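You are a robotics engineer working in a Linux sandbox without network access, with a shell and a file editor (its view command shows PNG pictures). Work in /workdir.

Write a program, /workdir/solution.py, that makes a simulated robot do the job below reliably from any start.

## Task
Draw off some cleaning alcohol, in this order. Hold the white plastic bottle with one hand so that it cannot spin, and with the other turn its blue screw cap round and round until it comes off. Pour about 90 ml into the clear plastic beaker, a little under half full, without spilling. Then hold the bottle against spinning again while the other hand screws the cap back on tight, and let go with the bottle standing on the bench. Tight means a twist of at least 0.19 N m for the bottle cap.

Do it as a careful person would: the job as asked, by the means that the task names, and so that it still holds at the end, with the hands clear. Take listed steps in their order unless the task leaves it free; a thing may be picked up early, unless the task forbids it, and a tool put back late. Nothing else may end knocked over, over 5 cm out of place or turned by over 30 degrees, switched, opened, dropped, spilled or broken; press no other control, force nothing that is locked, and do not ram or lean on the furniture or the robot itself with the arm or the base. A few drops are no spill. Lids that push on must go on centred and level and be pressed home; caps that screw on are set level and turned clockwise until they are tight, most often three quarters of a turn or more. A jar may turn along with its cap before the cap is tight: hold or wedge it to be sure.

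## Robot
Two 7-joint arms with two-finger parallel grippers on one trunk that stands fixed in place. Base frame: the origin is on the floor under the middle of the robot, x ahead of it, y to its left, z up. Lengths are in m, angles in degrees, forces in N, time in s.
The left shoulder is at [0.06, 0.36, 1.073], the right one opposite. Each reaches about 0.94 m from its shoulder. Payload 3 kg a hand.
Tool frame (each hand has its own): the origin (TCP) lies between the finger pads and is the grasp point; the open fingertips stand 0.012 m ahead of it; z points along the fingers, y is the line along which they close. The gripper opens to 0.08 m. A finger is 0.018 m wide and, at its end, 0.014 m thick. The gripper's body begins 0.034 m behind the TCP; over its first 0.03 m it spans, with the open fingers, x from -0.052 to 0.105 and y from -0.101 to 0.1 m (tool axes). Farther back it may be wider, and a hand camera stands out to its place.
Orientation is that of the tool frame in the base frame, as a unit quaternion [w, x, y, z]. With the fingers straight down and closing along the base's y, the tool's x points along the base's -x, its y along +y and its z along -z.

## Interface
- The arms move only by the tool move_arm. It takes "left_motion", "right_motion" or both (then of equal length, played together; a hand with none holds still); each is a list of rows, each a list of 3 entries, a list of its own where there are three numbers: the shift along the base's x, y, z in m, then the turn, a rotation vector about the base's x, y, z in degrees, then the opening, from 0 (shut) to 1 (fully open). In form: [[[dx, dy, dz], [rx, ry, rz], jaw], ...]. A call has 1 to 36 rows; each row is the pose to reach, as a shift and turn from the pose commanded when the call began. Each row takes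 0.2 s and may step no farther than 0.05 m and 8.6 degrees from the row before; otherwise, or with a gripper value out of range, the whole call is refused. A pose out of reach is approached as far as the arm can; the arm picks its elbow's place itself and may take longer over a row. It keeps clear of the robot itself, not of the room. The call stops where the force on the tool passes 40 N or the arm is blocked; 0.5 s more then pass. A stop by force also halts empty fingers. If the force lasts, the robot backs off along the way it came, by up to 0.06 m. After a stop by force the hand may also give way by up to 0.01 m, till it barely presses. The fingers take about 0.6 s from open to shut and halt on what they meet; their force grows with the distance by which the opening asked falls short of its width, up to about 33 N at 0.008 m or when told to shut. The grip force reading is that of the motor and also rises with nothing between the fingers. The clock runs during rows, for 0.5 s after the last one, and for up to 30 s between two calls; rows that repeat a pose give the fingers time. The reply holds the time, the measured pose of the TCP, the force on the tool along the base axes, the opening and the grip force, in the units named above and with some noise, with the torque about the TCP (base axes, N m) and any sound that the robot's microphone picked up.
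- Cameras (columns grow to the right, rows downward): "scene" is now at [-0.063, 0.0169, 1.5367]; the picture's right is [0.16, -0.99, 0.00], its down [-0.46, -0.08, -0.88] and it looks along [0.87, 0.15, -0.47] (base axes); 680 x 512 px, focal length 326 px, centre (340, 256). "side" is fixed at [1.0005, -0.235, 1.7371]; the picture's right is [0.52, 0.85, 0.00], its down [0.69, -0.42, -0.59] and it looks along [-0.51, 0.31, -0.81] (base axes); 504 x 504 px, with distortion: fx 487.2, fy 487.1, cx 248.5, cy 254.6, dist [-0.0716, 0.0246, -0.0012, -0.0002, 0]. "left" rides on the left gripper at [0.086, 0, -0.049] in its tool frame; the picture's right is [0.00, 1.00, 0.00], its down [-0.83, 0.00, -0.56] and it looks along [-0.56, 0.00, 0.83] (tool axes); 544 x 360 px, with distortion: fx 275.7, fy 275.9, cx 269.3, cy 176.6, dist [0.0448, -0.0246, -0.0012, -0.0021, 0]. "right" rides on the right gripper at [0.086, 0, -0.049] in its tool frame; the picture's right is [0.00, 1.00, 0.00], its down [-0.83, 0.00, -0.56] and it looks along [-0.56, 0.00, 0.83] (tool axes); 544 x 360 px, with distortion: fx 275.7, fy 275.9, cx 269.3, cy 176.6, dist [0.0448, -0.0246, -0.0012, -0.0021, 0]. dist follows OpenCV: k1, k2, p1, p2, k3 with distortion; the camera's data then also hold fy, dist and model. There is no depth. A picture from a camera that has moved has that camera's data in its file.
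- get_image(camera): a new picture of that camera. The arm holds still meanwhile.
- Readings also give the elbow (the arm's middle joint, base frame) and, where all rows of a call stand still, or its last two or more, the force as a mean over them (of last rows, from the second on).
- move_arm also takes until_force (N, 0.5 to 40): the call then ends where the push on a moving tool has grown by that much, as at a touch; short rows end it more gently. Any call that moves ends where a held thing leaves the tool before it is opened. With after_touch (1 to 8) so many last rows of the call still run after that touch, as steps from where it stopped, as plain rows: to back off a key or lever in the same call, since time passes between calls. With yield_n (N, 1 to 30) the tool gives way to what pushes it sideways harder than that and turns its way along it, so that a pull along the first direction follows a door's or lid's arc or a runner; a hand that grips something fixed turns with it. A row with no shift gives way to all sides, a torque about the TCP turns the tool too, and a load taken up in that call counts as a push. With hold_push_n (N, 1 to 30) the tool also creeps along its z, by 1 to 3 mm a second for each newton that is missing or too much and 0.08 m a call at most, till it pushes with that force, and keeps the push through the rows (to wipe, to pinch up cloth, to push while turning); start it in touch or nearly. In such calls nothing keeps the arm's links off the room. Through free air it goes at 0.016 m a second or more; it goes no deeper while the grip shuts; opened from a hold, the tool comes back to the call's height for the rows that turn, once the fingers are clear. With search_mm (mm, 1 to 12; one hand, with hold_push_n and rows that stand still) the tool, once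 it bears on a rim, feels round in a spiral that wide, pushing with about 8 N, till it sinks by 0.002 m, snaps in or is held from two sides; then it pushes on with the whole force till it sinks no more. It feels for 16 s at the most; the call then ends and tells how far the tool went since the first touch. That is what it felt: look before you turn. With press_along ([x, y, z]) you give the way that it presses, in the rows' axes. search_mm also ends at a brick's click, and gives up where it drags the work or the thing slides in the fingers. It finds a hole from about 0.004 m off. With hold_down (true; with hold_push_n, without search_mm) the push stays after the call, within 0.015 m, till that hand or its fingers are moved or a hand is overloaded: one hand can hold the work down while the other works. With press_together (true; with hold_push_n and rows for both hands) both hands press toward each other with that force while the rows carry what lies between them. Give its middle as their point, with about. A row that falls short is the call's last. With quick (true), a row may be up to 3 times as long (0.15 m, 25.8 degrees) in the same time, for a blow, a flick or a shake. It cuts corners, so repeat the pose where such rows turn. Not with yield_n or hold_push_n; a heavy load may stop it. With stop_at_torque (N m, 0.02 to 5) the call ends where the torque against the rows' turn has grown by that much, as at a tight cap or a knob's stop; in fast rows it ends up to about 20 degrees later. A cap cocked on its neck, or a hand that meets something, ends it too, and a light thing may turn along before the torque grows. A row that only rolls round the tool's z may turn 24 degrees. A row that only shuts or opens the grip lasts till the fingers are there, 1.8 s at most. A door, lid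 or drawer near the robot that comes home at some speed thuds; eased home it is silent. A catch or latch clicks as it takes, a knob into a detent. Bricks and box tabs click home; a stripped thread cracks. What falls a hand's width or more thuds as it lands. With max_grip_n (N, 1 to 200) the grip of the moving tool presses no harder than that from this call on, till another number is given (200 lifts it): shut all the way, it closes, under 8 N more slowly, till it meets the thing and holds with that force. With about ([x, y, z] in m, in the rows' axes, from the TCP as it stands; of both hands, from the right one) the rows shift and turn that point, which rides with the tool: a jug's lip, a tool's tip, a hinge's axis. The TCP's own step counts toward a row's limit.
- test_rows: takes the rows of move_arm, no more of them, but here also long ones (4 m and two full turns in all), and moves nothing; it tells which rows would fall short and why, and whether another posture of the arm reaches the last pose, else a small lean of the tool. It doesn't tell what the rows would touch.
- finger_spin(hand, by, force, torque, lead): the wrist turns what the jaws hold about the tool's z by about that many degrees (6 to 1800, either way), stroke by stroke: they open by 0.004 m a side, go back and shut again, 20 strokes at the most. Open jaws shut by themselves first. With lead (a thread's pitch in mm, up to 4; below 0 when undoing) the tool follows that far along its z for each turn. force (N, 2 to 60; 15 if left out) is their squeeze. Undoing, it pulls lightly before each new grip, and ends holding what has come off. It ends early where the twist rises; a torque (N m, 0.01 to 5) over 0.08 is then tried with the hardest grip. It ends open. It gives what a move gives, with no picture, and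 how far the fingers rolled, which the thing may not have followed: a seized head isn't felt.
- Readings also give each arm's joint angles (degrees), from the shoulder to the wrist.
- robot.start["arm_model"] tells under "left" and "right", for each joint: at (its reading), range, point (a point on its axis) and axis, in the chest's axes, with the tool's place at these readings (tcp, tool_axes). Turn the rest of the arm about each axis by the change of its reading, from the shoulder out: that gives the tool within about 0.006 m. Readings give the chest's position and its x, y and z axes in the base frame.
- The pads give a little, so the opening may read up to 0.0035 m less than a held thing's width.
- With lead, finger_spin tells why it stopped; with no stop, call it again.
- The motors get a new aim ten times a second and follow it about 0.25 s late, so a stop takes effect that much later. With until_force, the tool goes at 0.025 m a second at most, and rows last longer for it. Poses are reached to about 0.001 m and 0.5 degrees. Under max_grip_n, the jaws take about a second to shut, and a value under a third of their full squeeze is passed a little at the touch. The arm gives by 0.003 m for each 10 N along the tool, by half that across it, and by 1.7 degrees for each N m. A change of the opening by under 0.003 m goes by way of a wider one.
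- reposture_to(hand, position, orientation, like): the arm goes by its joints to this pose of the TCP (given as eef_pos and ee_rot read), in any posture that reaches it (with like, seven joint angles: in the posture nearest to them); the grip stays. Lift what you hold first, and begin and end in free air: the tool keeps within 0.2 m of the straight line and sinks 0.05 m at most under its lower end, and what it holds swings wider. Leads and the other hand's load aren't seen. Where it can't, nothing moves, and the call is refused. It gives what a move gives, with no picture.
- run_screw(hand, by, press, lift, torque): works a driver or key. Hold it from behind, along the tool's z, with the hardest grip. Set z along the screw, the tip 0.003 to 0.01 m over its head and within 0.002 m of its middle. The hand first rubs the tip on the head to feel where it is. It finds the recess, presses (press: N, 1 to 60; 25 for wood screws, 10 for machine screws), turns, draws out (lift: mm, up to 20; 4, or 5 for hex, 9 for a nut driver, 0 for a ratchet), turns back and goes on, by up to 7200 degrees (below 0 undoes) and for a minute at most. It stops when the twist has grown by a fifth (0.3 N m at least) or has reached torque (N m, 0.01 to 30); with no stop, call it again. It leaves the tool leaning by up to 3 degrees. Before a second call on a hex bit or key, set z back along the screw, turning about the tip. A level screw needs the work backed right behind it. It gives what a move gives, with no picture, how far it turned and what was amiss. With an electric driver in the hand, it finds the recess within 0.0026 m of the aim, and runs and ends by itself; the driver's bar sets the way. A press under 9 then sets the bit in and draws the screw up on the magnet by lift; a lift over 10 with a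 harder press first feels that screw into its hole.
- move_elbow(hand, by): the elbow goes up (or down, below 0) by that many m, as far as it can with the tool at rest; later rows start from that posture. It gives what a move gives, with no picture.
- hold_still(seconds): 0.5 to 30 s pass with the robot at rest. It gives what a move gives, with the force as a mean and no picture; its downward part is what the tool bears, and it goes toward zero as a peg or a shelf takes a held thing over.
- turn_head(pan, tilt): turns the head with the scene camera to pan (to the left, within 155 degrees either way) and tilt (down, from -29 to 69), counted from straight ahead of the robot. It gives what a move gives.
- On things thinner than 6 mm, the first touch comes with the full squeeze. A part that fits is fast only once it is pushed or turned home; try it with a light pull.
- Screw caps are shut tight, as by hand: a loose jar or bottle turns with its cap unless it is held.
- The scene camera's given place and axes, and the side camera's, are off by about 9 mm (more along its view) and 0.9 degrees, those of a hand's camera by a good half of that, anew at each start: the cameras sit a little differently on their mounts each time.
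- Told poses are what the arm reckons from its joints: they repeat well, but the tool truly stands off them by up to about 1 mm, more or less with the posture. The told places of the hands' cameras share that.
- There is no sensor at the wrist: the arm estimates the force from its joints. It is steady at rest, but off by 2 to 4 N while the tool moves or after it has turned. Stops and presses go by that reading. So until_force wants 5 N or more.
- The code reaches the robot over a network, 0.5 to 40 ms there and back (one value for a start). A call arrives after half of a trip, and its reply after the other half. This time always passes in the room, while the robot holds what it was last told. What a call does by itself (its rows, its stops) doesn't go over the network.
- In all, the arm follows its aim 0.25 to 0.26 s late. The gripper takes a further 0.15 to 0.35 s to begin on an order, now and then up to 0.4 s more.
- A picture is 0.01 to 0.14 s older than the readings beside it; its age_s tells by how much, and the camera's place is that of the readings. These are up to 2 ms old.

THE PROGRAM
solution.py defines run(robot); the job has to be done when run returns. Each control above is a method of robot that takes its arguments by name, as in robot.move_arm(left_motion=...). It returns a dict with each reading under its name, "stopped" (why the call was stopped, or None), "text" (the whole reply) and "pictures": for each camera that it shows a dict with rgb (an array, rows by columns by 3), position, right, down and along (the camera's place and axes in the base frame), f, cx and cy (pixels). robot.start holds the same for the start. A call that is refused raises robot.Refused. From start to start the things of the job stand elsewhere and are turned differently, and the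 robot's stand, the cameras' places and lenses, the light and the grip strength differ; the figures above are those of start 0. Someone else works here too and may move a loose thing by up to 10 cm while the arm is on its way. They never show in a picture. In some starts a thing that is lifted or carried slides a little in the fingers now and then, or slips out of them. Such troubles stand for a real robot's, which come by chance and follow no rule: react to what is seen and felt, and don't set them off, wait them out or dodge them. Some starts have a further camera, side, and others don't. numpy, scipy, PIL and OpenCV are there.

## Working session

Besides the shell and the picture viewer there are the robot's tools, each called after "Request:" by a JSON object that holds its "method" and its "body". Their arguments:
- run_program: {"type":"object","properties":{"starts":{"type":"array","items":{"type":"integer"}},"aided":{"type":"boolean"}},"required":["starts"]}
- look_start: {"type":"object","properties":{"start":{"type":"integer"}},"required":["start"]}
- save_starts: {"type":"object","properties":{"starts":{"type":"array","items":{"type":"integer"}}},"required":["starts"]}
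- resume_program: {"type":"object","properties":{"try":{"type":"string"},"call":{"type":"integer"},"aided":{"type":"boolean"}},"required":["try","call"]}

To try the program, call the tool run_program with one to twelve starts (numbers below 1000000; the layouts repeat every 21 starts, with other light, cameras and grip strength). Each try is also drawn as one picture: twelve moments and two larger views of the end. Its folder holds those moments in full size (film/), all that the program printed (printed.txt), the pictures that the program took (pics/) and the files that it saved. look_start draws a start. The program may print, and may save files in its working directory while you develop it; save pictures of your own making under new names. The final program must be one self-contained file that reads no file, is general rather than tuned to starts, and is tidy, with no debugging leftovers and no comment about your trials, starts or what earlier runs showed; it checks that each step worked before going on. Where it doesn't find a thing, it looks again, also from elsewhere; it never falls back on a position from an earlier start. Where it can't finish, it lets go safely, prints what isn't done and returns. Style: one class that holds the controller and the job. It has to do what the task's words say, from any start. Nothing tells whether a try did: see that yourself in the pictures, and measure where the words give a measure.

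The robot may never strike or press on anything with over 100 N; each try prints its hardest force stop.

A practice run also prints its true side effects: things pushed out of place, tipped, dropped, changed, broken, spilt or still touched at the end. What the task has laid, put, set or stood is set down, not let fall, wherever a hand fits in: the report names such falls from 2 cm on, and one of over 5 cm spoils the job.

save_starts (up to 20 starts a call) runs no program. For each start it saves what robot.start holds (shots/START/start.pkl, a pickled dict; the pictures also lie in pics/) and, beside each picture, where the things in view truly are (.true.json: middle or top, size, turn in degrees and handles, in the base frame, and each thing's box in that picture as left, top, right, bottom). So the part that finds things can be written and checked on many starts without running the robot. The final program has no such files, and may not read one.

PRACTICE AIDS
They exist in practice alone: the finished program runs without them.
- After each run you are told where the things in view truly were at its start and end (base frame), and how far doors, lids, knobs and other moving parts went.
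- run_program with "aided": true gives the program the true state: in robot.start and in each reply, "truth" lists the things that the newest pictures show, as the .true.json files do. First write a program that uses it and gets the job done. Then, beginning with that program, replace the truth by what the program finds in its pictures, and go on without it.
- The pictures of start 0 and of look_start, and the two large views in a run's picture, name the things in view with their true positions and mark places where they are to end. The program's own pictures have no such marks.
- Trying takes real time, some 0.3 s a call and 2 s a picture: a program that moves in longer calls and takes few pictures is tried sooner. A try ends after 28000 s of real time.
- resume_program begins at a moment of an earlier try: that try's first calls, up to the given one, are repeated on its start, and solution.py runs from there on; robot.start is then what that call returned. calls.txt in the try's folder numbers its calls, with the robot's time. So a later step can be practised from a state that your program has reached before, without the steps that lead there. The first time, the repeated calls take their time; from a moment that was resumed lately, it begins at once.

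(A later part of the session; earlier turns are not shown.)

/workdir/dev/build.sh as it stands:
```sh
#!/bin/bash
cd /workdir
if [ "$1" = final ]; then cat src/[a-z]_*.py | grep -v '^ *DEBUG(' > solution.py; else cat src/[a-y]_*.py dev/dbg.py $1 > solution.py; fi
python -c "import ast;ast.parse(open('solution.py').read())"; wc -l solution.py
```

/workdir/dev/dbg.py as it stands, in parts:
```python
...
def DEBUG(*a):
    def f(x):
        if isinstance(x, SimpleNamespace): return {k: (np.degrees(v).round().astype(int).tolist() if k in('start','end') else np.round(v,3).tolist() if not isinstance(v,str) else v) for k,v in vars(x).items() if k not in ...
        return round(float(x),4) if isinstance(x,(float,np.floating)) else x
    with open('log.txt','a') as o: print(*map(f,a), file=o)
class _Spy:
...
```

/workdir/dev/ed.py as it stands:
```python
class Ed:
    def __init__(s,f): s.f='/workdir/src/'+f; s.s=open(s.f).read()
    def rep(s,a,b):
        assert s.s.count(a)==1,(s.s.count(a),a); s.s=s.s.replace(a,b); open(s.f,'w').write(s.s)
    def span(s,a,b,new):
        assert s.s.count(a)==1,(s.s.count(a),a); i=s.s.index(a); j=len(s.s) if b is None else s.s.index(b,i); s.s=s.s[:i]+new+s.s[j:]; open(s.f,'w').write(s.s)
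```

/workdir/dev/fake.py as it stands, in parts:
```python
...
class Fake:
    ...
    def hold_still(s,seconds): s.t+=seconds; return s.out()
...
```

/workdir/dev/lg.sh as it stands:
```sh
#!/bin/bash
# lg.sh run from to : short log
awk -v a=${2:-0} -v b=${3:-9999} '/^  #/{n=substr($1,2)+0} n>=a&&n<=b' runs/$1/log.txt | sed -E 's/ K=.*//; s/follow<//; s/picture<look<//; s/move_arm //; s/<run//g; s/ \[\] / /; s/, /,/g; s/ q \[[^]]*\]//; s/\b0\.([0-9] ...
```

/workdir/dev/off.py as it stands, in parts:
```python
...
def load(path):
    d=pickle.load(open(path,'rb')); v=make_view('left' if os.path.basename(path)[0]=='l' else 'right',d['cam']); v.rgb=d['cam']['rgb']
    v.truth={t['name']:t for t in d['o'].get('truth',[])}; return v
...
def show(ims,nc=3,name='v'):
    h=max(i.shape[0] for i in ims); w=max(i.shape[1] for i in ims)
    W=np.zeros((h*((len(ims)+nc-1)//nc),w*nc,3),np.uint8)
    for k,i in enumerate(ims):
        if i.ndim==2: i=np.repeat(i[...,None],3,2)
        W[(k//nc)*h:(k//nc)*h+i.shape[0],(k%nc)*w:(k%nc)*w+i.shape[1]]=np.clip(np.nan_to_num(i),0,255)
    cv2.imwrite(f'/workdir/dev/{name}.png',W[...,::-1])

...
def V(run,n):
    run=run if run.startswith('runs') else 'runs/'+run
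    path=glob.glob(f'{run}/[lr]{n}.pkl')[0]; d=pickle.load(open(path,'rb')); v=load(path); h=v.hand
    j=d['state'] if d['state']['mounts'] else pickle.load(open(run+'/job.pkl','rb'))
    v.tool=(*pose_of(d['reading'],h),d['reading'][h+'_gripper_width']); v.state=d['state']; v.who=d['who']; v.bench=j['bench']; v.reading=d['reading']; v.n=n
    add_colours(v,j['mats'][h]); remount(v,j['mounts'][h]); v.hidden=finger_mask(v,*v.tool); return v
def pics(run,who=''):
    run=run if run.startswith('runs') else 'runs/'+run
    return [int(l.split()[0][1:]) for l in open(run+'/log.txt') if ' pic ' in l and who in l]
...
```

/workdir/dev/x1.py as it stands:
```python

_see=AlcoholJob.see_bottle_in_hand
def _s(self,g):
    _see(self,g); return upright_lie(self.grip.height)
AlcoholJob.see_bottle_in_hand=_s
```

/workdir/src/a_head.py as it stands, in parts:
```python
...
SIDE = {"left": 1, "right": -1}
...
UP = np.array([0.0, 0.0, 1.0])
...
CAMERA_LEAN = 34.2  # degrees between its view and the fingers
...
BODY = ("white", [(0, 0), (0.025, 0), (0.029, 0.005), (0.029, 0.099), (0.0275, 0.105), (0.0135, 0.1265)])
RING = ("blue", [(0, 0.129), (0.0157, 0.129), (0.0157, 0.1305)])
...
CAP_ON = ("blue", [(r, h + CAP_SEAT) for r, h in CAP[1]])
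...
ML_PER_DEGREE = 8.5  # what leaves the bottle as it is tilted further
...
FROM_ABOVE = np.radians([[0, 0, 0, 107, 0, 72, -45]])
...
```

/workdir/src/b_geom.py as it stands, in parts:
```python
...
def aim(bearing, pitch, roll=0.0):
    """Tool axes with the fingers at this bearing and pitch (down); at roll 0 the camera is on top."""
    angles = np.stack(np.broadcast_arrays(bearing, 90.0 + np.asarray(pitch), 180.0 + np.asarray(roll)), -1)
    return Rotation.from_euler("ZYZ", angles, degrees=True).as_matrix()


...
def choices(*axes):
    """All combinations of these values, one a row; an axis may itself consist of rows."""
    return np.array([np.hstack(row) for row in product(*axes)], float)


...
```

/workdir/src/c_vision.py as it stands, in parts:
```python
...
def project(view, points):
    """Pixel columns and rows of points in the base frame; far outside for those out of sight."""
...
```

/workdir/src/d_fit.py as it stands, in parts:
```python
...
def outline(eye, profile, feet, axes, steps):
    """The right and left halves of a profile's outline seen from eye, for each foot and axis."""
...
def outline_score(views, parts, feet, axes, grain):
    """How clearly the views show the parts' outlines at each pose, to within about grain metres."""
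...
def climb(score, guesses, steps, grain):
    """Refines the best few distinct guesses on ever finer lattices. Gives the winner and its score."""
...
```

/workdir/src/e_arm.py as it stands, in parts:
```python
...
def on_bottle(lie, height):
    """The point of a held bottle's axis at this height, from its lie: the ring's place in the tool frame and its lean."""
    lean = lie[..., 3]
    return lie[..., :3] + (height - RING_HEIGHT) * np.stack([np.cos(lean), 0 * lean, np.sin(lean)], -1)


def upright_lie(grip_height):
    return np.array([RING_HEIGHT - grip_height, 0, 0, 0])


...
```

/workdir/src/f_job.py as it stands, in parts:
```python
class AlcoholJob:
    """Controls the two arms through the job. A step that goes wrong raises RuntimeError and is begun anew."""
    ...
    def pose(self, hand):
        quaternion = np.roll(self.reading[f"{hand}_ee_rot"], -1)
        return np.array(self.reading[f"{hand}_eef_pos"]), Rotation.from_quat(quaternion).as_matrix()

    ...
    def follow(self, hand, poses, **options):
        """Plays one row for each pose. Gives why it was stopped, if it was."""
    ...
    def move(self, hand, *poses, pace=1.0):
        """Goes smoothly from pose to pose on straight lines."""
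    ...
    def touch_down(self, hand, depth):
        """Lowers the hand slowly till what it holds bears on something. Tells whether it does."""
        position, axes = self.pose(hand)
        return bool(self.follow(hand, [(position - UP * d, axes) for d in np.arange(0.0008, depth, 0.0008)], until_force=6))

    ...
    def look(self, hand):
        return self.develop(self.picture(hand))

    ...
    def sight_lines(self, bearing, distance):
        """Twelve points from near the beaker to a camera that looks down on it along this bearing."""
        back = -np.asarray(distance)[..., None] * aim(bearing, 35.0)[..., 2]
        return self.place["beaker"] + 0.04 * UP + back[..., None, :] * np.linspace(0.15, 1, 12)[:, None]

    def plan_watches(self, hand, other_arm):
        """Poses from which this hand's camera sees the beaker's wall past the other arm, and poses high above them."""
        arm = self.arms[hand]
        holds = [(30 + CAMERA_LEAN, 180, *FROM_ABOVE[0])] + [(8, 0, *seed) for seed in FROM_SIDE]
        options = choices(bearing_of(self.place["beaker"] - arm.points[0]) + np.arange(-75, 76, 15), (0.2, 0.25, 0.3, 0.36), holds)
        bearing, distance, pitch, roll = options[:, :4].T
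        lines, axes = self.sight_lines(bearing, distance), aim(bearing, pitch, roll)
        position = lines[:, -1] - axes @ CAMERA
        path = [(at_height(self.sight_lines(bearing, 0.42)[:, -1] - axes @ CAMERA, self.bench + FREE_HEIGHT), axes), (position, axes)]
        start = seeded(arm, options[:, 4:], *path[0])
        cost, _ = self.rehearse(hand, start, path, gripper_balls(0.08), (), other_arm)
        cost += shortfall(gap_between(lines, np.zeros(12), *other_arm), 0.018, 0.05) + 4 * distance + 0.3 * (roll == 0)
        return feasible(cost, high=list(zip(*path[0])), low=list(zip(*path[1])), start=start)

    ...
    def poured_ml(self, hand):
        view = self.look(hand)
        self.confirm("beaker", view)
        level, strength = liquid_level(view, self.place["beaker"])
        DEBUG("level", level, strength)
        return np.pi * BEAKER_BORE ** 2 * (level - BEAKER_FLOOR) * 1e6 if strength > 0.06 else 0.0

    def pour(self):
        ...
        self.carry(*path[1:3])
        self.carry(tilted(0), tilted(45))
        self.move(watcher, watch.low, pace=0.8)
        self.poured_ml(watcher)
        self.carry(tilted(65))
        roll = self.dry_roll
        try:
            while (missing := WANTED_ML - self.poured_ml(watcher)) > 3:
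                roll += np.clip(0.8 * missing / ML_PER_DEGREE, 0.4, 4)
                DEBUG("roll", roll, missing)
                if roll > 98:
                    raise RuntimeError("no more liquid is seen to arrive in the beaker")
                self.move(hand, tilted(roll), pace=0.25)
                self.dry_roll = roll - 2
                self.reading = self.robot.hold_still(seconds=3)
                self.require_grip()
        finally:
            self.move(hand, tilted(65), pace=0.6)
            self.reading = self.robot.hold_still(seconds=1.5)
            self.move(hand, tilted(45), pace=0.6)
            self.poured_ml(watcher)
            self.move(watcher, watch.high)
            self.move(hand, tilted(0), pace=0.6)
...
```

View /workdir/dev/v.png

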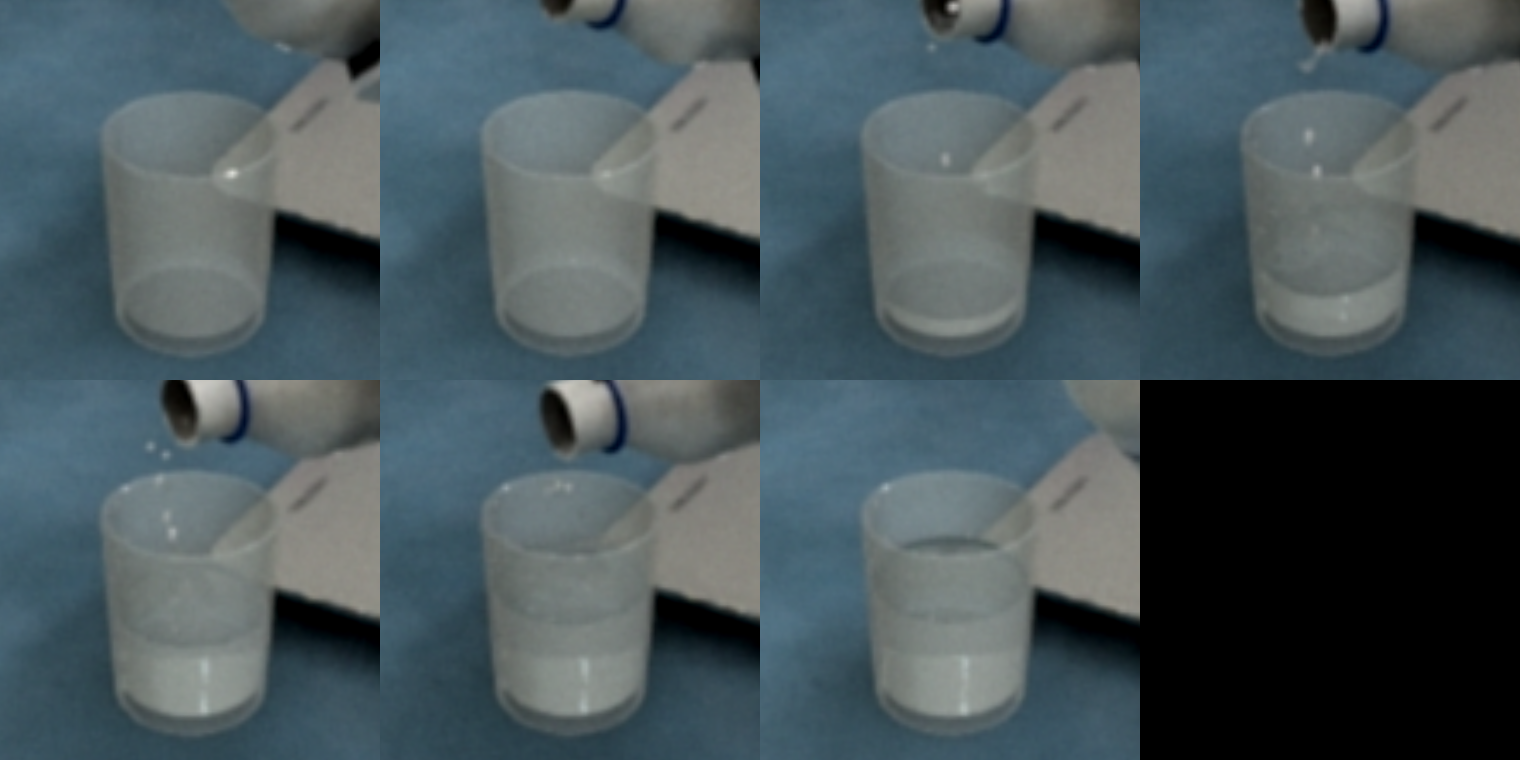

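```bash
cd /workdir && dev/lg.sh 018_start12 40 9999 330| grep -v -e 'pic right' -e hold_still -e reposture | head -30; tail -5 runs/018_start12/calls.txt | cut -c1-300; ls runs/018_start12/film
```

```text
  #40 pic left sight<uncap B=[.657,.023,.976]/0 C=[.657,.023,1.046]/0
  #41 left sight<uncap t 72.1 [.6581,.0218,1.1106] F [-.6,.8,.3] w .08 B=[.657,.022,.976]/0 C=[.657,.023,1.046]/0
  #42 left move<sight<uncap t 73.2 [.6583,.0227,1.1106] F [.9,.1,-.6] w .08 B=[.657,.023,.976]/0 C=[.657,.023,1.046]/0
  #43 pic left sight<uncap B=[.657,.023,.976]/0 C=[.657,.023,1.046]/0
sight [.6578 .0225 1.035 ] [.6573 .0236 1.0359] .7954 [(array([.657 ,.0239,1.035 ]),.7987084864800267),(array([.6575,.0233,1.035 ]),.7705196142196655)]
  #44 left move<grip_cap<uncap t 75.6 [.6568,.0233,1.0753] F [-.2,.6,.5] w .05 B=[.657,.022,.976]/0 C=[.657,.023,1.046]/0
  #45 left move<grip_cap<uncap t 76.5 [.6568,.0234,1.0762] F [1.1,.7,-.3] w .05 B=[.657,.022,.976]/0 C=[.657,.023,1.046]/0
  #46 left move<grip_cap<uncap t 78.4 [.6576,.0241,1.0493] F [1.3,.4,.8] w .05 B=[.657,.022,.976]/0 C=[.657,.023,1.046]/0
  #47 left jaws<grip_cap<uncap t 79.7 [.6576,.0241,1.0493] F [.9,.2,.2] w .0359 B=[.657,.022,.976]/0 C=[.657,.023,1.046]/0
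  #48 left jaws<grip_cap<uncap t 80.8 [.6576,.0239,1.0494] F [1.0,.3,.8] w .0308 B=[.657,.023,.976]/0 C=[.656,.023,1.046]/0
  #49 finger_spin left uncap<<module> t 122.5 [.6576,.0229,1.0585] F [-1.7,1.7,-1.1] w .0308 ['fingers rolled: -421.0','strokes: 4','stopped: it has come off its thread and is still held'] B=[.657,.022,.976]/0 C=[.657,.023,1.054]/1
  #50 left jaws<uncap t 123.9 [.6576,.023,1.0584] F [-1.5,1.5,-.9] w .0306 B=[.657,.022,.976]/0 C=[.657,.023,1.054]/1
  #51 left move<uncap t 125.4 [.6576,.0229,1.0768] F [-1.4,1.5,-.1] w .0306 B=[.657,.022,.976]/0 C=[.657,.023,1.073]/1
  #52 left move<uncap t 126.9 [.6573,.023,1.1101] F [-.5,1.0,-1.0] w .0306 B=[.657,.022,.976]/0 C=[.657,.023,1.106]/1
  #53 pic left uncap B=[.657,.022,.976]/0 C=[.657,.023,1.106]/1
cap spot [.7    .275  .9003] .8517
  #54 left move<lay_cap_aside<uncap t 131.4 [.6995,.2656,1.11] F [-1.1,2.0,.2] w .0 ['heard: thud','stopped in row 14 (left hand): the held thing left the tool; the commanded pose is now the measured one'] B=[.657,.022,.976]/0 C=[.686,.192,.91]/0
CRASH Traceback (most recent call last):
  File "solution.py",line 1144,in run
    try: job.run()
         ~~~~~~~^^
  File "solution.py",line 1106,in run
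    self.uncap()
    ~~~~~~~~~~^^
  File "solution.py",line 1013,in uncap
    self.lay_cap_aside()
    ~~~~~~~~~~~~~~~~~~^^
  File "solution.py",line 985,in lay_cap_aside
    self.move(hand,(at_height(plan.foot,self.pose(hand)[0][2]),axes),(plan.foot + (CAP_GRIP + .008) * UP,axes),pace=.8)
    ~~~~~~~~~^^^^^^^^^^^^^^^^^^^^^^^^^^^^^^^^^^^^^^^^^^^^^^^^^^^^^^^^^^^^^^^^^^^^^^^^^^^^^^^^^^^^^^^^^^^^^^^^^^^^^^^^^^^^^^^^^^
50 123.9 s move_arm
51 125.4 s move_arm
52 126.9 s move_arm
53 127.0 s get_image
54 131.4 s move_arm
00_0s.png
01_5s.png
02_19s.png
03_26s.png
04_44s.png
05_50s.png
06_61s.png
07_67s.png
08_73s.png
09_78s.png
10_131s.png
11_131s.png
```

View /workdir/runs/018_start12/film.png

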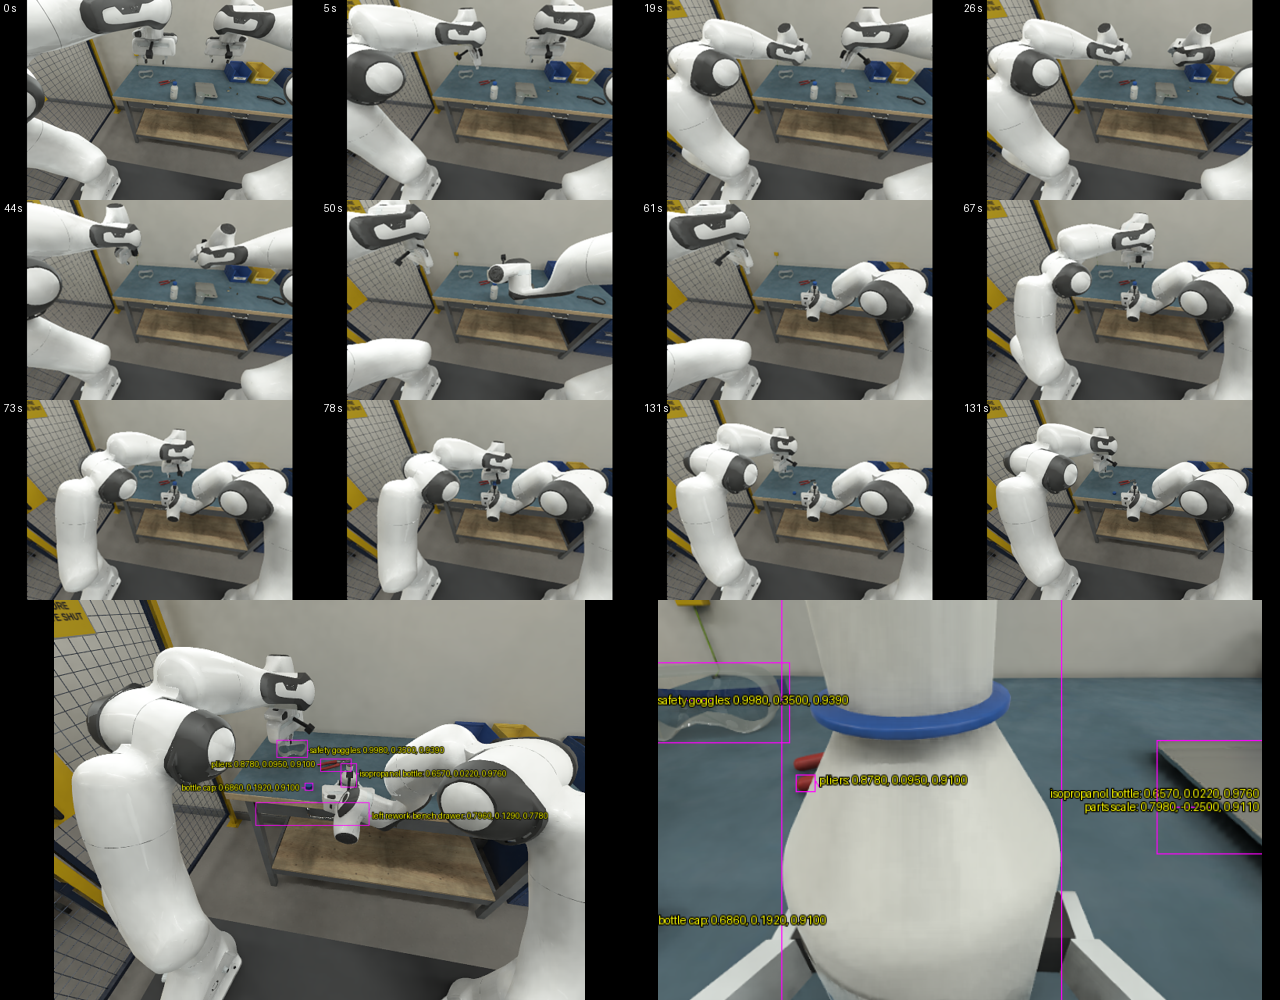

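```bash
cd /workdir && cat > dev/p.py <<'EOF'
exec(open('/workdir/dev/ed.py').read())
e=Ed('f_job.py')
e.rep('if strength > 0.06 else','if strength > 0.016 else')
e.rep('np.clip(0.8 * missing / ML_PER_DEGREE, 0.4, 4)','np.clip(0.5 * missing / ML_PER_DEGREE, 0.4, 3.5)')
e.rep('hold_still(seconds=3)','hold_still(seconds=4)')
e.rep('aim(bearing, 35.0)','aim(bearing, 42.0)')
e.rep('[(30 + CAMERA_LEAN, 180, *FROM_ABOVE[0])] + [(8, 0, *seed)','[(38 + CAMERA_LEAN, 180, *FROM_ABOVE[0])] + [(12, 0, *seed)')
EOF
python dev/p.py; dev/build.sh dev/x1.py
```

```text
1152 solution.py
```

Request:
{"method": "run_program", "body": {"starts": [0,1], "aided": true}}

```text
start 0: the program ran to its end; ended at 361 s after 175 calls; force stops 0; side effects: none; picture: runs/019_start0/film.png
truly, at the start (base frame, m): isopropanol bottle middle [0.61, 0.19, 0.976], turned 91.0 degrees; plastic beaker middle [0.827, -0.106, 0.942], turned -100.0 degrees; bottle cap middle [0.61, 0.19, 1.045], turned 91.0 degrees; parts scale tare button middle [0.662, -0.305, 0.921], slid to -0.0 (shut 0.0, open 0.002)
truly, at the end (base frame, m): isopropanol bottle middle [0.612, 0.189, 0.976], turned 96.0 degrees; plastic beaker middle [0.827, -0.106, 0.942], turned -100.0 degrees; bottle cap middle [0.612, 0.189, 1.046], turned 62.0 degrees; parts scale tare button middle [0.662, -0.305, 0.921], slid to -0.0 (shut 0.0, open 0.002)
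truly, parts that move: parts scale tare button slides from 0 (shut) to 2 (open) mm: -0 at the start, -0 to -0 on the way, -0 at the end; left rework bench drawer slides from 0 (shut) to 415 (open) mm: 0 at the start, 0 to 0 on the way, 0 at the end; right rework bench drawer slides from 0 (shut) to 415 (open) mm: 0 at the start, 0 to 0 on the way, 0 at the end

start 1: the program ran to its end; ended at 127 s after 54 calls; force stops 0; side effects: ipa bottle is still touched; picture: runs/019_start1/film.png
truly, at the start (base frame, m): isopropanol bottle middle [0.637, 0.166, 0.976], turned 14.0 degrees; plastic beaker middle [0.913, -0.151, 0.942], turned 69.0 degrees; bottle cap middle [0.637, 0.166, 1.045], turned 14.0 degrees; parts scale tare button middle [0.662, -0.255, 0.921], slid to -0.0 (shut 0.0, open 0.002)
truly, at the end (base frame, m): isopropanol bottle middle [0.637, 0.166, 0.976], turned 13.0 degrees; plastic beaker middle [0.913, -0.151, 0.942], turned 69.0 degrees; bottle cap middle [0.692, 0.346, 0.91], turned 74.0 degrees; left rework bench drawer middle [0.746, 0.179, 0.778], slid to 0.0 (shut 0.0, open 0.415); safety goggles middle [0.948, 0.4, 0.939], turned -70.0 degrees; parts scale middle [0.748, -0.2, 0.911], turned -90.0 degrees; pliers middle [1.038, 0.145, 0.91], turned -60.0 degrees; parts scale tare button middle [0.662, -0.255, 0.921], slid to -0.0 (shut 0.0, open 0.002)
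truly, parts that move: parts scale tare button slides from 0 (shut) to 2 (open) mm: -0 at the start, -0 to -0 on the way, -0 at the end; left rework bench drawer slides from 0 (shut) to 415 (open) mm: 0 at the start, 0 to 0 on the way, 0 at the end
CRASH RuntimeError("the left hand didn't get there (stopped in row 15 (left hand): the held thing left the tool; the commanded pose is now the measured one)")
```

```bash
cd /workdir && dev/lg.sh 019_start0 80 135 | grep -e level -e roll -e 'in hand' -e touch_down | tr '\n' ';'; echo;  dev/lg.sh 019_start0 136 999 330 | grep -v -e reposture -e rise; dev/lg.sh 019_start1 52 54 330 | head -5
```

```text
level .0583 .0039;in hand [68.      1.1778  3.1056] .026 .5782;level .0708 .0045;roll 79.5 90.0;in hand [68.      1.2096  3.187 ] .8455 .5552;level .064 .0036;roll 83.0 90.0;in hand [68.      1.5494  3.3883] .4992 .5446;level .0173 .0113;roll 86.5 90.0;in hand [67.8311  1.581   3.2742] 1.5006 .52;level .0288 .0516;roll 88.2584 29.8927;in hand [67.8733  1.3139  3.1654] 1.2362 .5106;level .036 .0649;roll 88.89 10.7376;in hand [68.      1.2176  3.2925] 1.6158 .5124;level .0373 .0728;roll 89.3274 7.435;in hand [68.7119  1.156   2.9877] -1.0057 .5008;level .0385 .0748;roll 89.7274 4.1324;in hand [68.3546  1.3493  3.1793] 1.0276 .5021;level .0408 .0783;level .0405 .0549;in hand [65.6169  .917   3.6843] -1.7166 .5289;in hand [65.5339  .8783  4.0113] -1.0065 .4723;in hand [65.3216  .6907  3.944 ] .7595 .5314;in hand [65.5339  1.0367  3.9371] .0755 .5726;in hand [65.4834  1.1199  3.7662] -.1322 .6129;in hand [65.      1.3137  3.8069] 1.1835 .5956;  #132 right touch_down<lower_bottle<set_down t 252.9 [.6088,.1889,.9671] F [.0,-.5,.8] w .0568 ["stopped in row 7 (right hand): the force on the tool changed by as much as was asked; the commanded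 pose now lies on the row's line,;
  #136 pic left sight<recap B=[.612,.189,.976]/0 C=[.676,.399,.91]/0
  #137 left sight<recap t 263.0 [.6084,.1883,1.1126] F [1.7,.2,-4.2] w .0798 B=[.612,.189,.976]/0 C=[.676,.399,.91]/0
  #138 left move<sight<recap t 264.1 [.608,.1896,1.1124] F [2.1,-1.2,-4.1] w .0798 B=[.612,.189,.976]/0 C=[.676,.399,.91]/0
  #139 left move<sight<recap t 265.1 [.6087,.1883,1.1123] F [1.7,-.4,-3.2] w .0798 B=[.612,.189,.976]/0 C=[.676,.399,.91]/0
  #140 pic left sight<recap B=[.612,.189,.976]/0 C=[.676,.399,.91]/0
sight [.6083 .1889 .9023] [.6115 .188  .9041] .7504 [(array([.6107,.1876,.9023]),.7196325063705444),(array([.6124,.1883,.9023]),.7799738049507141)]
  #144 left move<sight<recap t 274.1 [.6754,.4002,1.1129] F [2.2,-2.3,-8.3] w .0798 B=[.612,.189,.976]/0 C=[.676,.399,.91]/0
  #145 pic left sight<recap B=[.612,.189,.976]/0 C=[.676,.399,.91]/0
  #146 left sight<recap t 276.5 [.6756,.3992,1.1123] F [1.5,-1.2,-2.3] w .0798 B=[.612,.189,.976]/0 C=[.676,.399,.91]/0
  #147 left move<sight<recap t 277.6 [.675,.4008,1.1127] F [2.0,-1.5,-2.5] w .0798 B=[.612,.189,.976]/0 C=[.676,.399,.91]/0
  #148 left move<sight<recap t 278.5 [.675,.3997,1.1129] F [1.5,-.8,-2.7] w .0798 B=[.612,.189,.976]/0 C=[.676,.399,.91]/0
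  #149 pic left sight<recap B=[.612,.189,.976]/0 C=[.676,.399,.91]/0
sight [.675  .4    .9023] [.6758 .3982 .9036] .6264 [(array([.6751,.3979,.9023]),.5673109292984009),(array([.6763,.3984,.9023]),.6903089284896851)]
  #150 left move<grip_cap<recap t 284.0 [.6758,.3986,.9421] F [1.9,-.9,-2.5] w .0499 B=[.612,.189,.976]/0 C=[.676,.399,.91]/0
  #151 left move<grip_cap<recap t 284.9 [.6758,.3983,.9434] F [1.9,-1.2,-3.8] w .0499 B=[.612,.189,.976]/0 C=[.676,.399,.91]/0
  #152 left move<grip_cap<recap t 286.9 [.6758,.3984,.9162] F [1.2,-1.4,-3.6] w .0499 B=[.612,.189,.976]/0 C=[.676,.399,.91]/0
  #153 left jaws<grip_cap<recap t 288.2 [.6758,.3984,.9163] F [1.3,-1.3,-3.7] w .0359 B=[.612,.189,.976]/0 C=[.676,.399,.91]/0
  #154 left jaws<grip_cap<recap t 289.5 [.6758,.3984,.9162] F [.9,-1.3,-4.1] w .0306 B=[.612,.189,.976]/0 C=[.676,.398,.911]/0
  #155 pic left recap B=[.612,.189,.976]/0 C=[.676,.398,.911]/0
  #156 left move<recap t 290.9 [.6756,.3983,.931] F [.9,-1.1,-5.2] w .0306 B=[.612,.189,.976]/0 C=[.676,.398,.926]/0
  #157 left move<recap t 296.0 [.6115,.1874,1.1125] F [1.5,-.4,-3.5] w .0306 B=[.612,.189,.976]/0 C=[.611,.188,1.107]/1
  #158 pic left recap B=[.612,.189,.976]/0 C=[.611,.188,1.107]/1
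  #159 left move<recap t 297.9 [.6116,.1883,1.0669] F [1.4,-1.6,-2.2] w .0306 B=[.612,.189,.976]/0 C=[.612,.188,1.062]/0
  #160 left move<recap t 298.8 [.6118,.1882,1.0681] F [1.2,-1.5,-3.4] w .0306 B=[.612,.189,.976]/0 C=[.612,.188,1.063]/0
  #161 left touch_down<recap t 301.7 [.6119,.1879,1.0629] F [-2.1,.7,-1.7] w .0306 ["stopped in row 12 (left hand): the force on the tool changed by as much as was asked; the commanded pose now lies on the row's line,as far along as the tool got"] B=[.612,.189,.976]/0 C=[.612,.188,1.058]/0
  #162 pic right recap B=[.612,.189,.976]/0 C=[.612,.188,1.058]/0
  #163 finger_spin left recap<<module> t 340.0 [.6121,.1881,1.0588] F [.2,-.2,-3.6] w .0476 ['fingers rolled: 470.0','strokes: 5','stopped: the twist at the wrist rose to the torque asked for'] B=[.612,.189,.976]/0 C=[.612,.189,1.046]/0
  #164 pic right recap B=[.612,.189,.976]/0 C=[.612,.189,1.046]/0
  #165 left jaws<recap t 341.5 [.6121,.1881,1.0588] F [.2,-.2,-3.9] w .0497 B=[.612,.189,.976]/0 C=[.612,.189,1.046]/0
  #168 right jaws<let_go<recap t 346.8 [.6085,.1892,.967] F [-.2,-.4,.8] w .0598 B=[.612,.189,.976]/0 C=[.612,.189,1.046]/0
  #169 right jaws<let_go<recap t 347.9 [.6085,.1892,.967] F [-.2,-.6,.9] w .0637 B=[.612,.189,.976]/0 C=[.612,.189,1.046]/0
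  #170 right jaws<let_go<recap t 349.2 [.6085,.1892,.9669] F [.1,-.8,.7] w .0798 B=[.612,.189,.976]/0 C=[.612,.189,1.046]/0
  #171 right move<let_go<recap t 352.0 [.5235,.1905,.9668] F [-.7,-2.0,.6] w .0798 B=[.612,.189,.976]/0 C=[.612,.189,1.046]/0
  #52 left move<uncap t 122.5 [.6372,.1666,1.1124] F [-.3,.9,-1.7] w .031 B=[.637,.166,.976]/0 C=[.637,.166,1.108]/0
  #53 pic left uncap B=[.637,.166,.976]/0 C=[.637,.166,1.108]/0
cap spot [.7    .375  .9025] .7398
  #54 left move<lay_cap_aside<uncap t 127.5 [.6999,.3757,1.1096] F [-1.7,-.9,-2.2] w .0 ['heard: thud','stopped in row 15 (left hand): the held thing left the tool; the commanded pose is now the measured one'] B=[.637,.166,.976]/0 C=[.692,.346,.91]/0
CRASH Traceback (most recent call last):
```

```bash
cd /workdir && cat > dev/t.py <<'EOF'
exec(open('/workdir/dev/off.py').read())
show([V('019_start0',n).rgb for n in (140,149,155,158,162,164)],3)
EOF
python dev/t.py
```

```text
(no output)
```

View /workdir/dev/v.png

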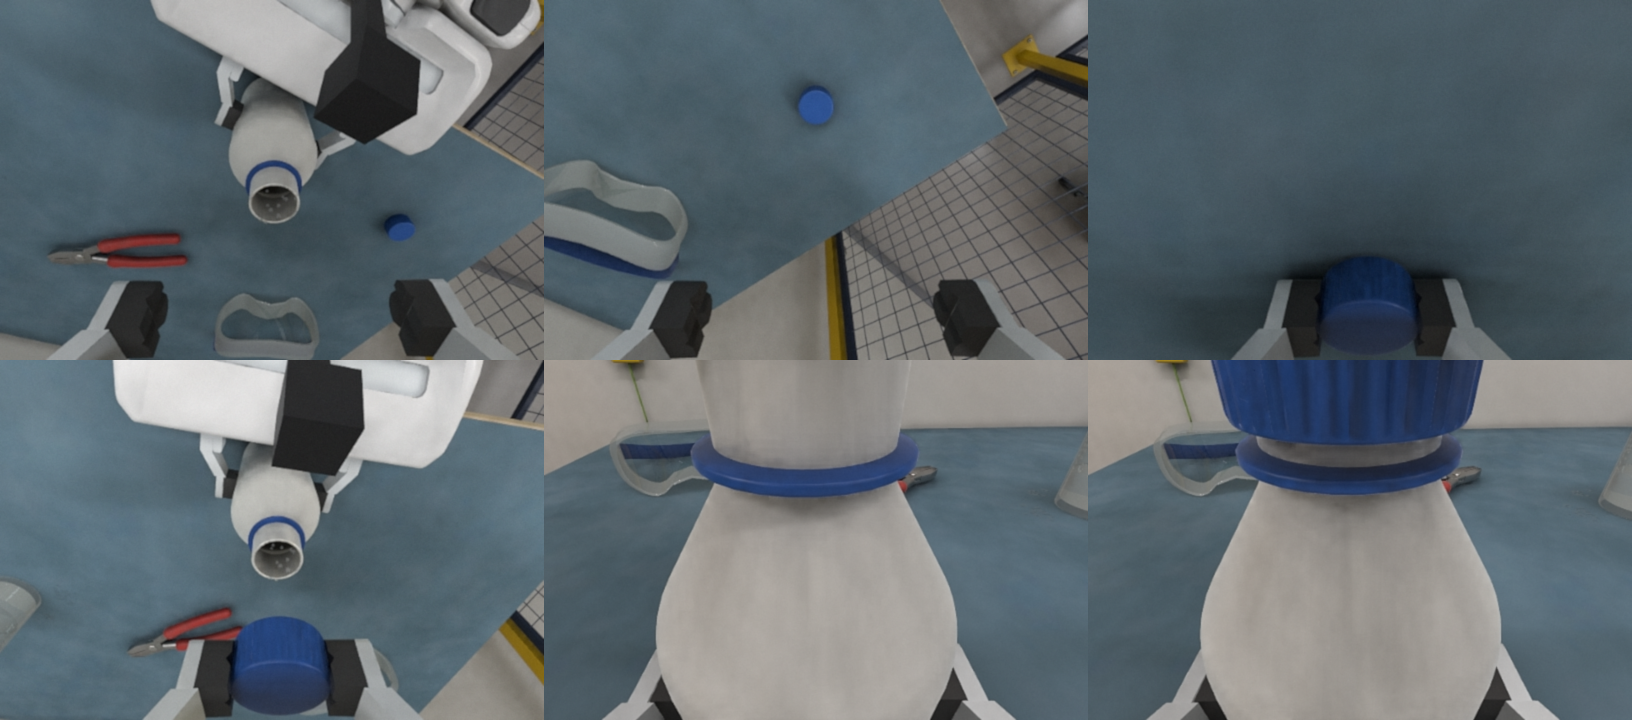

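```bash
cd /workdir && cat >> dev/dbg.py <<'EOF'
def resumed(robot, run, n):
    import glob
    spy=_Spy(robot); job=AlcoholJob.__new__(AlcoholJob); spy.job=job
    vars(job).update(pickle.load(open(f'/workdir/runs/{run}/job.pkl','rb')))
    vars(job).update(pickle.load(open(glob.glob(f'/workdir/runs/{run}/[lr]{n}.pkl')[0],'rb'))['state'])
    job.robot=spy; job.reading=robot.start
    job.opening={h:0.0 if robot.start[h+'_grip_force']>10 else robot.start[h+'_gripper_width'] for h in SIDE}
    return job
EOF
cat > dev/x2.py <<'EOF'

def run(robot):
    j=resumed(robot,'019_start0',158); h='left'; p,R=j.pose(h)
    for d in ([0,0.001,0],[0.002,0.001,0],[0,-0.002,0],[-0.003,0.001,0],[0,0,0]):
        j.move(h,(p+d,R),pace=0.3)
        DEBUG('OFFSET',d)
        j.touch_down(h,0.022)
        j.follow(h,[j.pose(h)]*3,hold_push_n=8,search_mm=4)
        j.look('right')
        j.move(h,(j.pose(h)[0]+0.018*UP,R),pace=0.3)
EOF
dev/build.sh dev/x2.py
```

```text
1165 solution.py
```

Request:
{"method": "resume_program", "body": {"try": "runs/019_start0", "call": 160, "aided": true}}

```text
start 0: the program ran to its end; ended at 369 s after 27 calls; force stops 0; side effects: ipa bottle is still touched; ipa bottle/cap is still touched; picture: runs/020_start0/film.png
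truly, at the start (base frame, m): isopropanol bottle middle [0.61, 0.19, 0.976], turned 91.0 degrees; plastic beaker middle [0.827, -0.106, 0.942], turned -100.0 degrees; bottle cap middle [0.61, 0.19, 1.045], turned 91.0 degrees; parts scale tare button middle [0.662, -0.305, 0.921], slid to -0.0 (shut 0.0, open 0.002)
truly, at the end (base frame, m): isopropanol bottle middle [0.612, 0.189, 0.976], turned 97.0 degrees; plastic beaker middle [0.827, -0.106, 0.942], turned -100.0 degrees; bottle cap middle [0.612, 0.189, 1.067], turned 162.0 degrees; left rework bench drawer middle [0.746, 0.129, 0.778], slid to 0.0 (shut 0.0, open 0.415); pliers middle [0.873, 0.095, 0.91], turned -60.0 degrees; safety goggles middle [0.948, 0.35, 0.939], turned -70.0 degrees
truly, parts that move: parts scale tare button slides from 0 (shut) to 2 (open) mm: -0 at the start, -0 to -0 on the way, -0 at the end; left rework bench drawer slides from 0 (shut) to 415 (open) mm: 0 at the start, 0 to 0 on the way, 0 at the end; right rework bench drawer slides from 0 (shut) to 415 (open) mm: 0 at the start, 0 to 0 on the way, 0 at the end
```

```bash
cd /workdir && sed -i "s/; the commanded pose now lies on the row's line, as far along as the tool got//" runs/020_start0/log.txt; dev/lg.sh 020_start0 0 999 400 | grep -v -e pic -e 'move<<'
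```

```text
OFFSET [0,.001,0]
  #3 left touch_down<<module> t 303.8 [.6122,.1896,1.0634] F [-.3,1.2,.5] w .0306 ["stopped in row 12 (left hand): the force on the tool changed by as much as was asked"] B=[.612,.189,.976]/0 C=[.612,.19,1.058]/0
  #4 left run<<module><_run_code t 306.5 [.6121,.189,1.0538] F [.1,-.2,.4] w .0306 ['the left tool went since the first touch: [-.0003,-.0004,-.0094]','stopped in row 3 (left hand): it sank and bears again,or is held from two sides; the commanded pose is now the measured one'] B=[.612,.189,.976]/0 C=[.612,.189,1.049]/0
OFFSET [.002,.001,0]
  #8 left touch_down<<module> t 312.0 [.6141,.1896,1.0636] F [-.4,1.2,.8] w .0306 ["stopped in row 11 (left hand): the force on the tool changed by as much as was asked"] B=[.612,.189,.976]/0 C=[.614,.19,1.058]/1
  #9 left run<<module><_run_code t 316.4 [.6121,.1898,1.0539] F [2.2,-.2,.7] w .0306 ['the left tool went since the first touch: [-.0019,.0002,-.0095]','stopped in row 3 (left hand): it sank and bears again,or is held from two sides; the commanded pose is now the measured one'] B=[.612,.189,.976]/0 C=[.612,.19,1.049]/0
OFFSET [0,-.002,0]
  #13 left touch_down<<module> t 321.8 [.6115,.1863,1.0632] F [.0,-1.2,1.9] w .0306 ["stopped in row 11 (left hand): the force on the tool changed by as much as was asked"] B=[.612,.19,.976]/0 C=[.611,.186,1.058]/0
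  #14 left run<<module><_run_code t 330.0 [.6128,.19,1.0539] F [.2,.3,.6] w .0306 ['the left tool went since the first touch: [.0013,.0039,-.0093]','stopped in row 3 (left hand): it sank and bears again,or is held from two sides; the commanded pose is now the measured one'] B=[.612,.19,.976]/0 C=[.613,.19,1.049]/0
OFFSET [-.003,.001,0]
  #18 left touch_down<<module> t 335.4 [.6091,.1895,1.0634] F [-.6,.2,1.4] w .0306 ["stopped in row 11 (left hand): the force on the tool changed by as much as was asked"] B=[.612,.19,.976]/0 C=[.609,.189,1.058]/0
  #19 left run<<module><_run_code t 341.5 [.6126,.1888,1.0538] F [-.8,.3,-.3] w .0306 ['the left tool went since the first touch: [.0033,-.0003,-.0093]','stopped in row 3 (left hand): it sank and bears again,or is held from two sides; the commanded pose is now the measured one'] B=[.612,.189,.976]/0 C=[.613,.189,1.049]/1
OFFSET [0,0,0]
  #23 left touch_down<<module> t 348.9 [.6122,.189,1.0538] F [-.2,-1.3,1.2] w .0306 ["stopped in row 21 (left hand): the force on the tool changed by as much as was asked"] B=[.612,.189,.976]/0 C=[.612,.189,1.049]/0
  #24 left run<<module><_run_code t 366.1 [.6117,.1888,1.0535] F [4.0,-2.1,5.4] w .0306 ['the left tool went since the first touch: [-.0006,-.0003,-.0002]'] B=[.612,.188,.976]/0 C=[.612,.189,1.049]/0
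```

```bash
cd /workdir && cat > dev/t.py <<'EOF'
exec(open('/workdir/dev/off.py').read())
# back-project silhouette edge points to (r,h) with the true axis
import matplotlib; matplotlib.use('Agg'); import matplotlib.pyplot as plt
EOF
python dev/t.py 2>&1 | tail -1
cat > dev/t.py <<'EOF'
exec(open('/workdir/dev/off.py').read())
ims=[]
def big(v,parts,l,s=1.5):
    p,R,w=v.tool; f=on_bottle(l,0.); im=cv2.resize(v.rgb,None,fx=s,fy=s,interpolation=cv2.INTER_CUBIC)
    for c,prof in parts:
        u,w=project(v,outline(v.position,prof,(p+R@f)[None],(R@(on_bottle(l,1.)-f))[None],16))
        for k in (0,1):
            m=u[0,k]!=-99; cv2.polylines(im,[np.rint(np.c_[(u[0,k][m]+.5)*s-.5,(w[0,k][m]+.5)*s-.5]).astype(np.int32)],False,(255,0,0),1)
    return im
for run,n,l in(('019_start0',162,[.0655,.0011,.0037,0]),('019_start0',164,[.0655,.0011,.0037,0]),('018_start12',pics('018_start12','see_b')[0],None),('019_start1',pics('019_start1','see_b')[0],None)):
    v=V(run,n); p,R,w=v.tool; parts=(BODY,RING,CAP_ON) if n!=162 else (BODY,RING)
    def score(lies, grain):
        feet = on_bottle(lies, 0.0)
        return outline_score([v], parts, p + feet @ R.T, (on_bottle(lies, 1.0) - feet) @ R.T, grain)
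    near = np.arange(-0.009, 0.0091, 0.003)
    l,s=climb(score,upright_lie(.062)+choices(near,[0],near,[0]),[0.003, 0.001, 0.003, 0], 0.003); print(l*1000,s)
    ims.append(big(v,parts,l))
show(ims,2)
EOF
python dev/t.py
```

```text
ModuleNotFoundError: No module named 'matplotlib'
[65.352  1.115  3.914  0.   ] 0.5843459218740463
[65.712  1.253  3.655  0.   ] 0.5751928885777792
[70.573 -1.191  1.127  0.   ] 0.6498018458687532
[68.584 -0.209  2.282  0.   ] 0.6369634324004446
```

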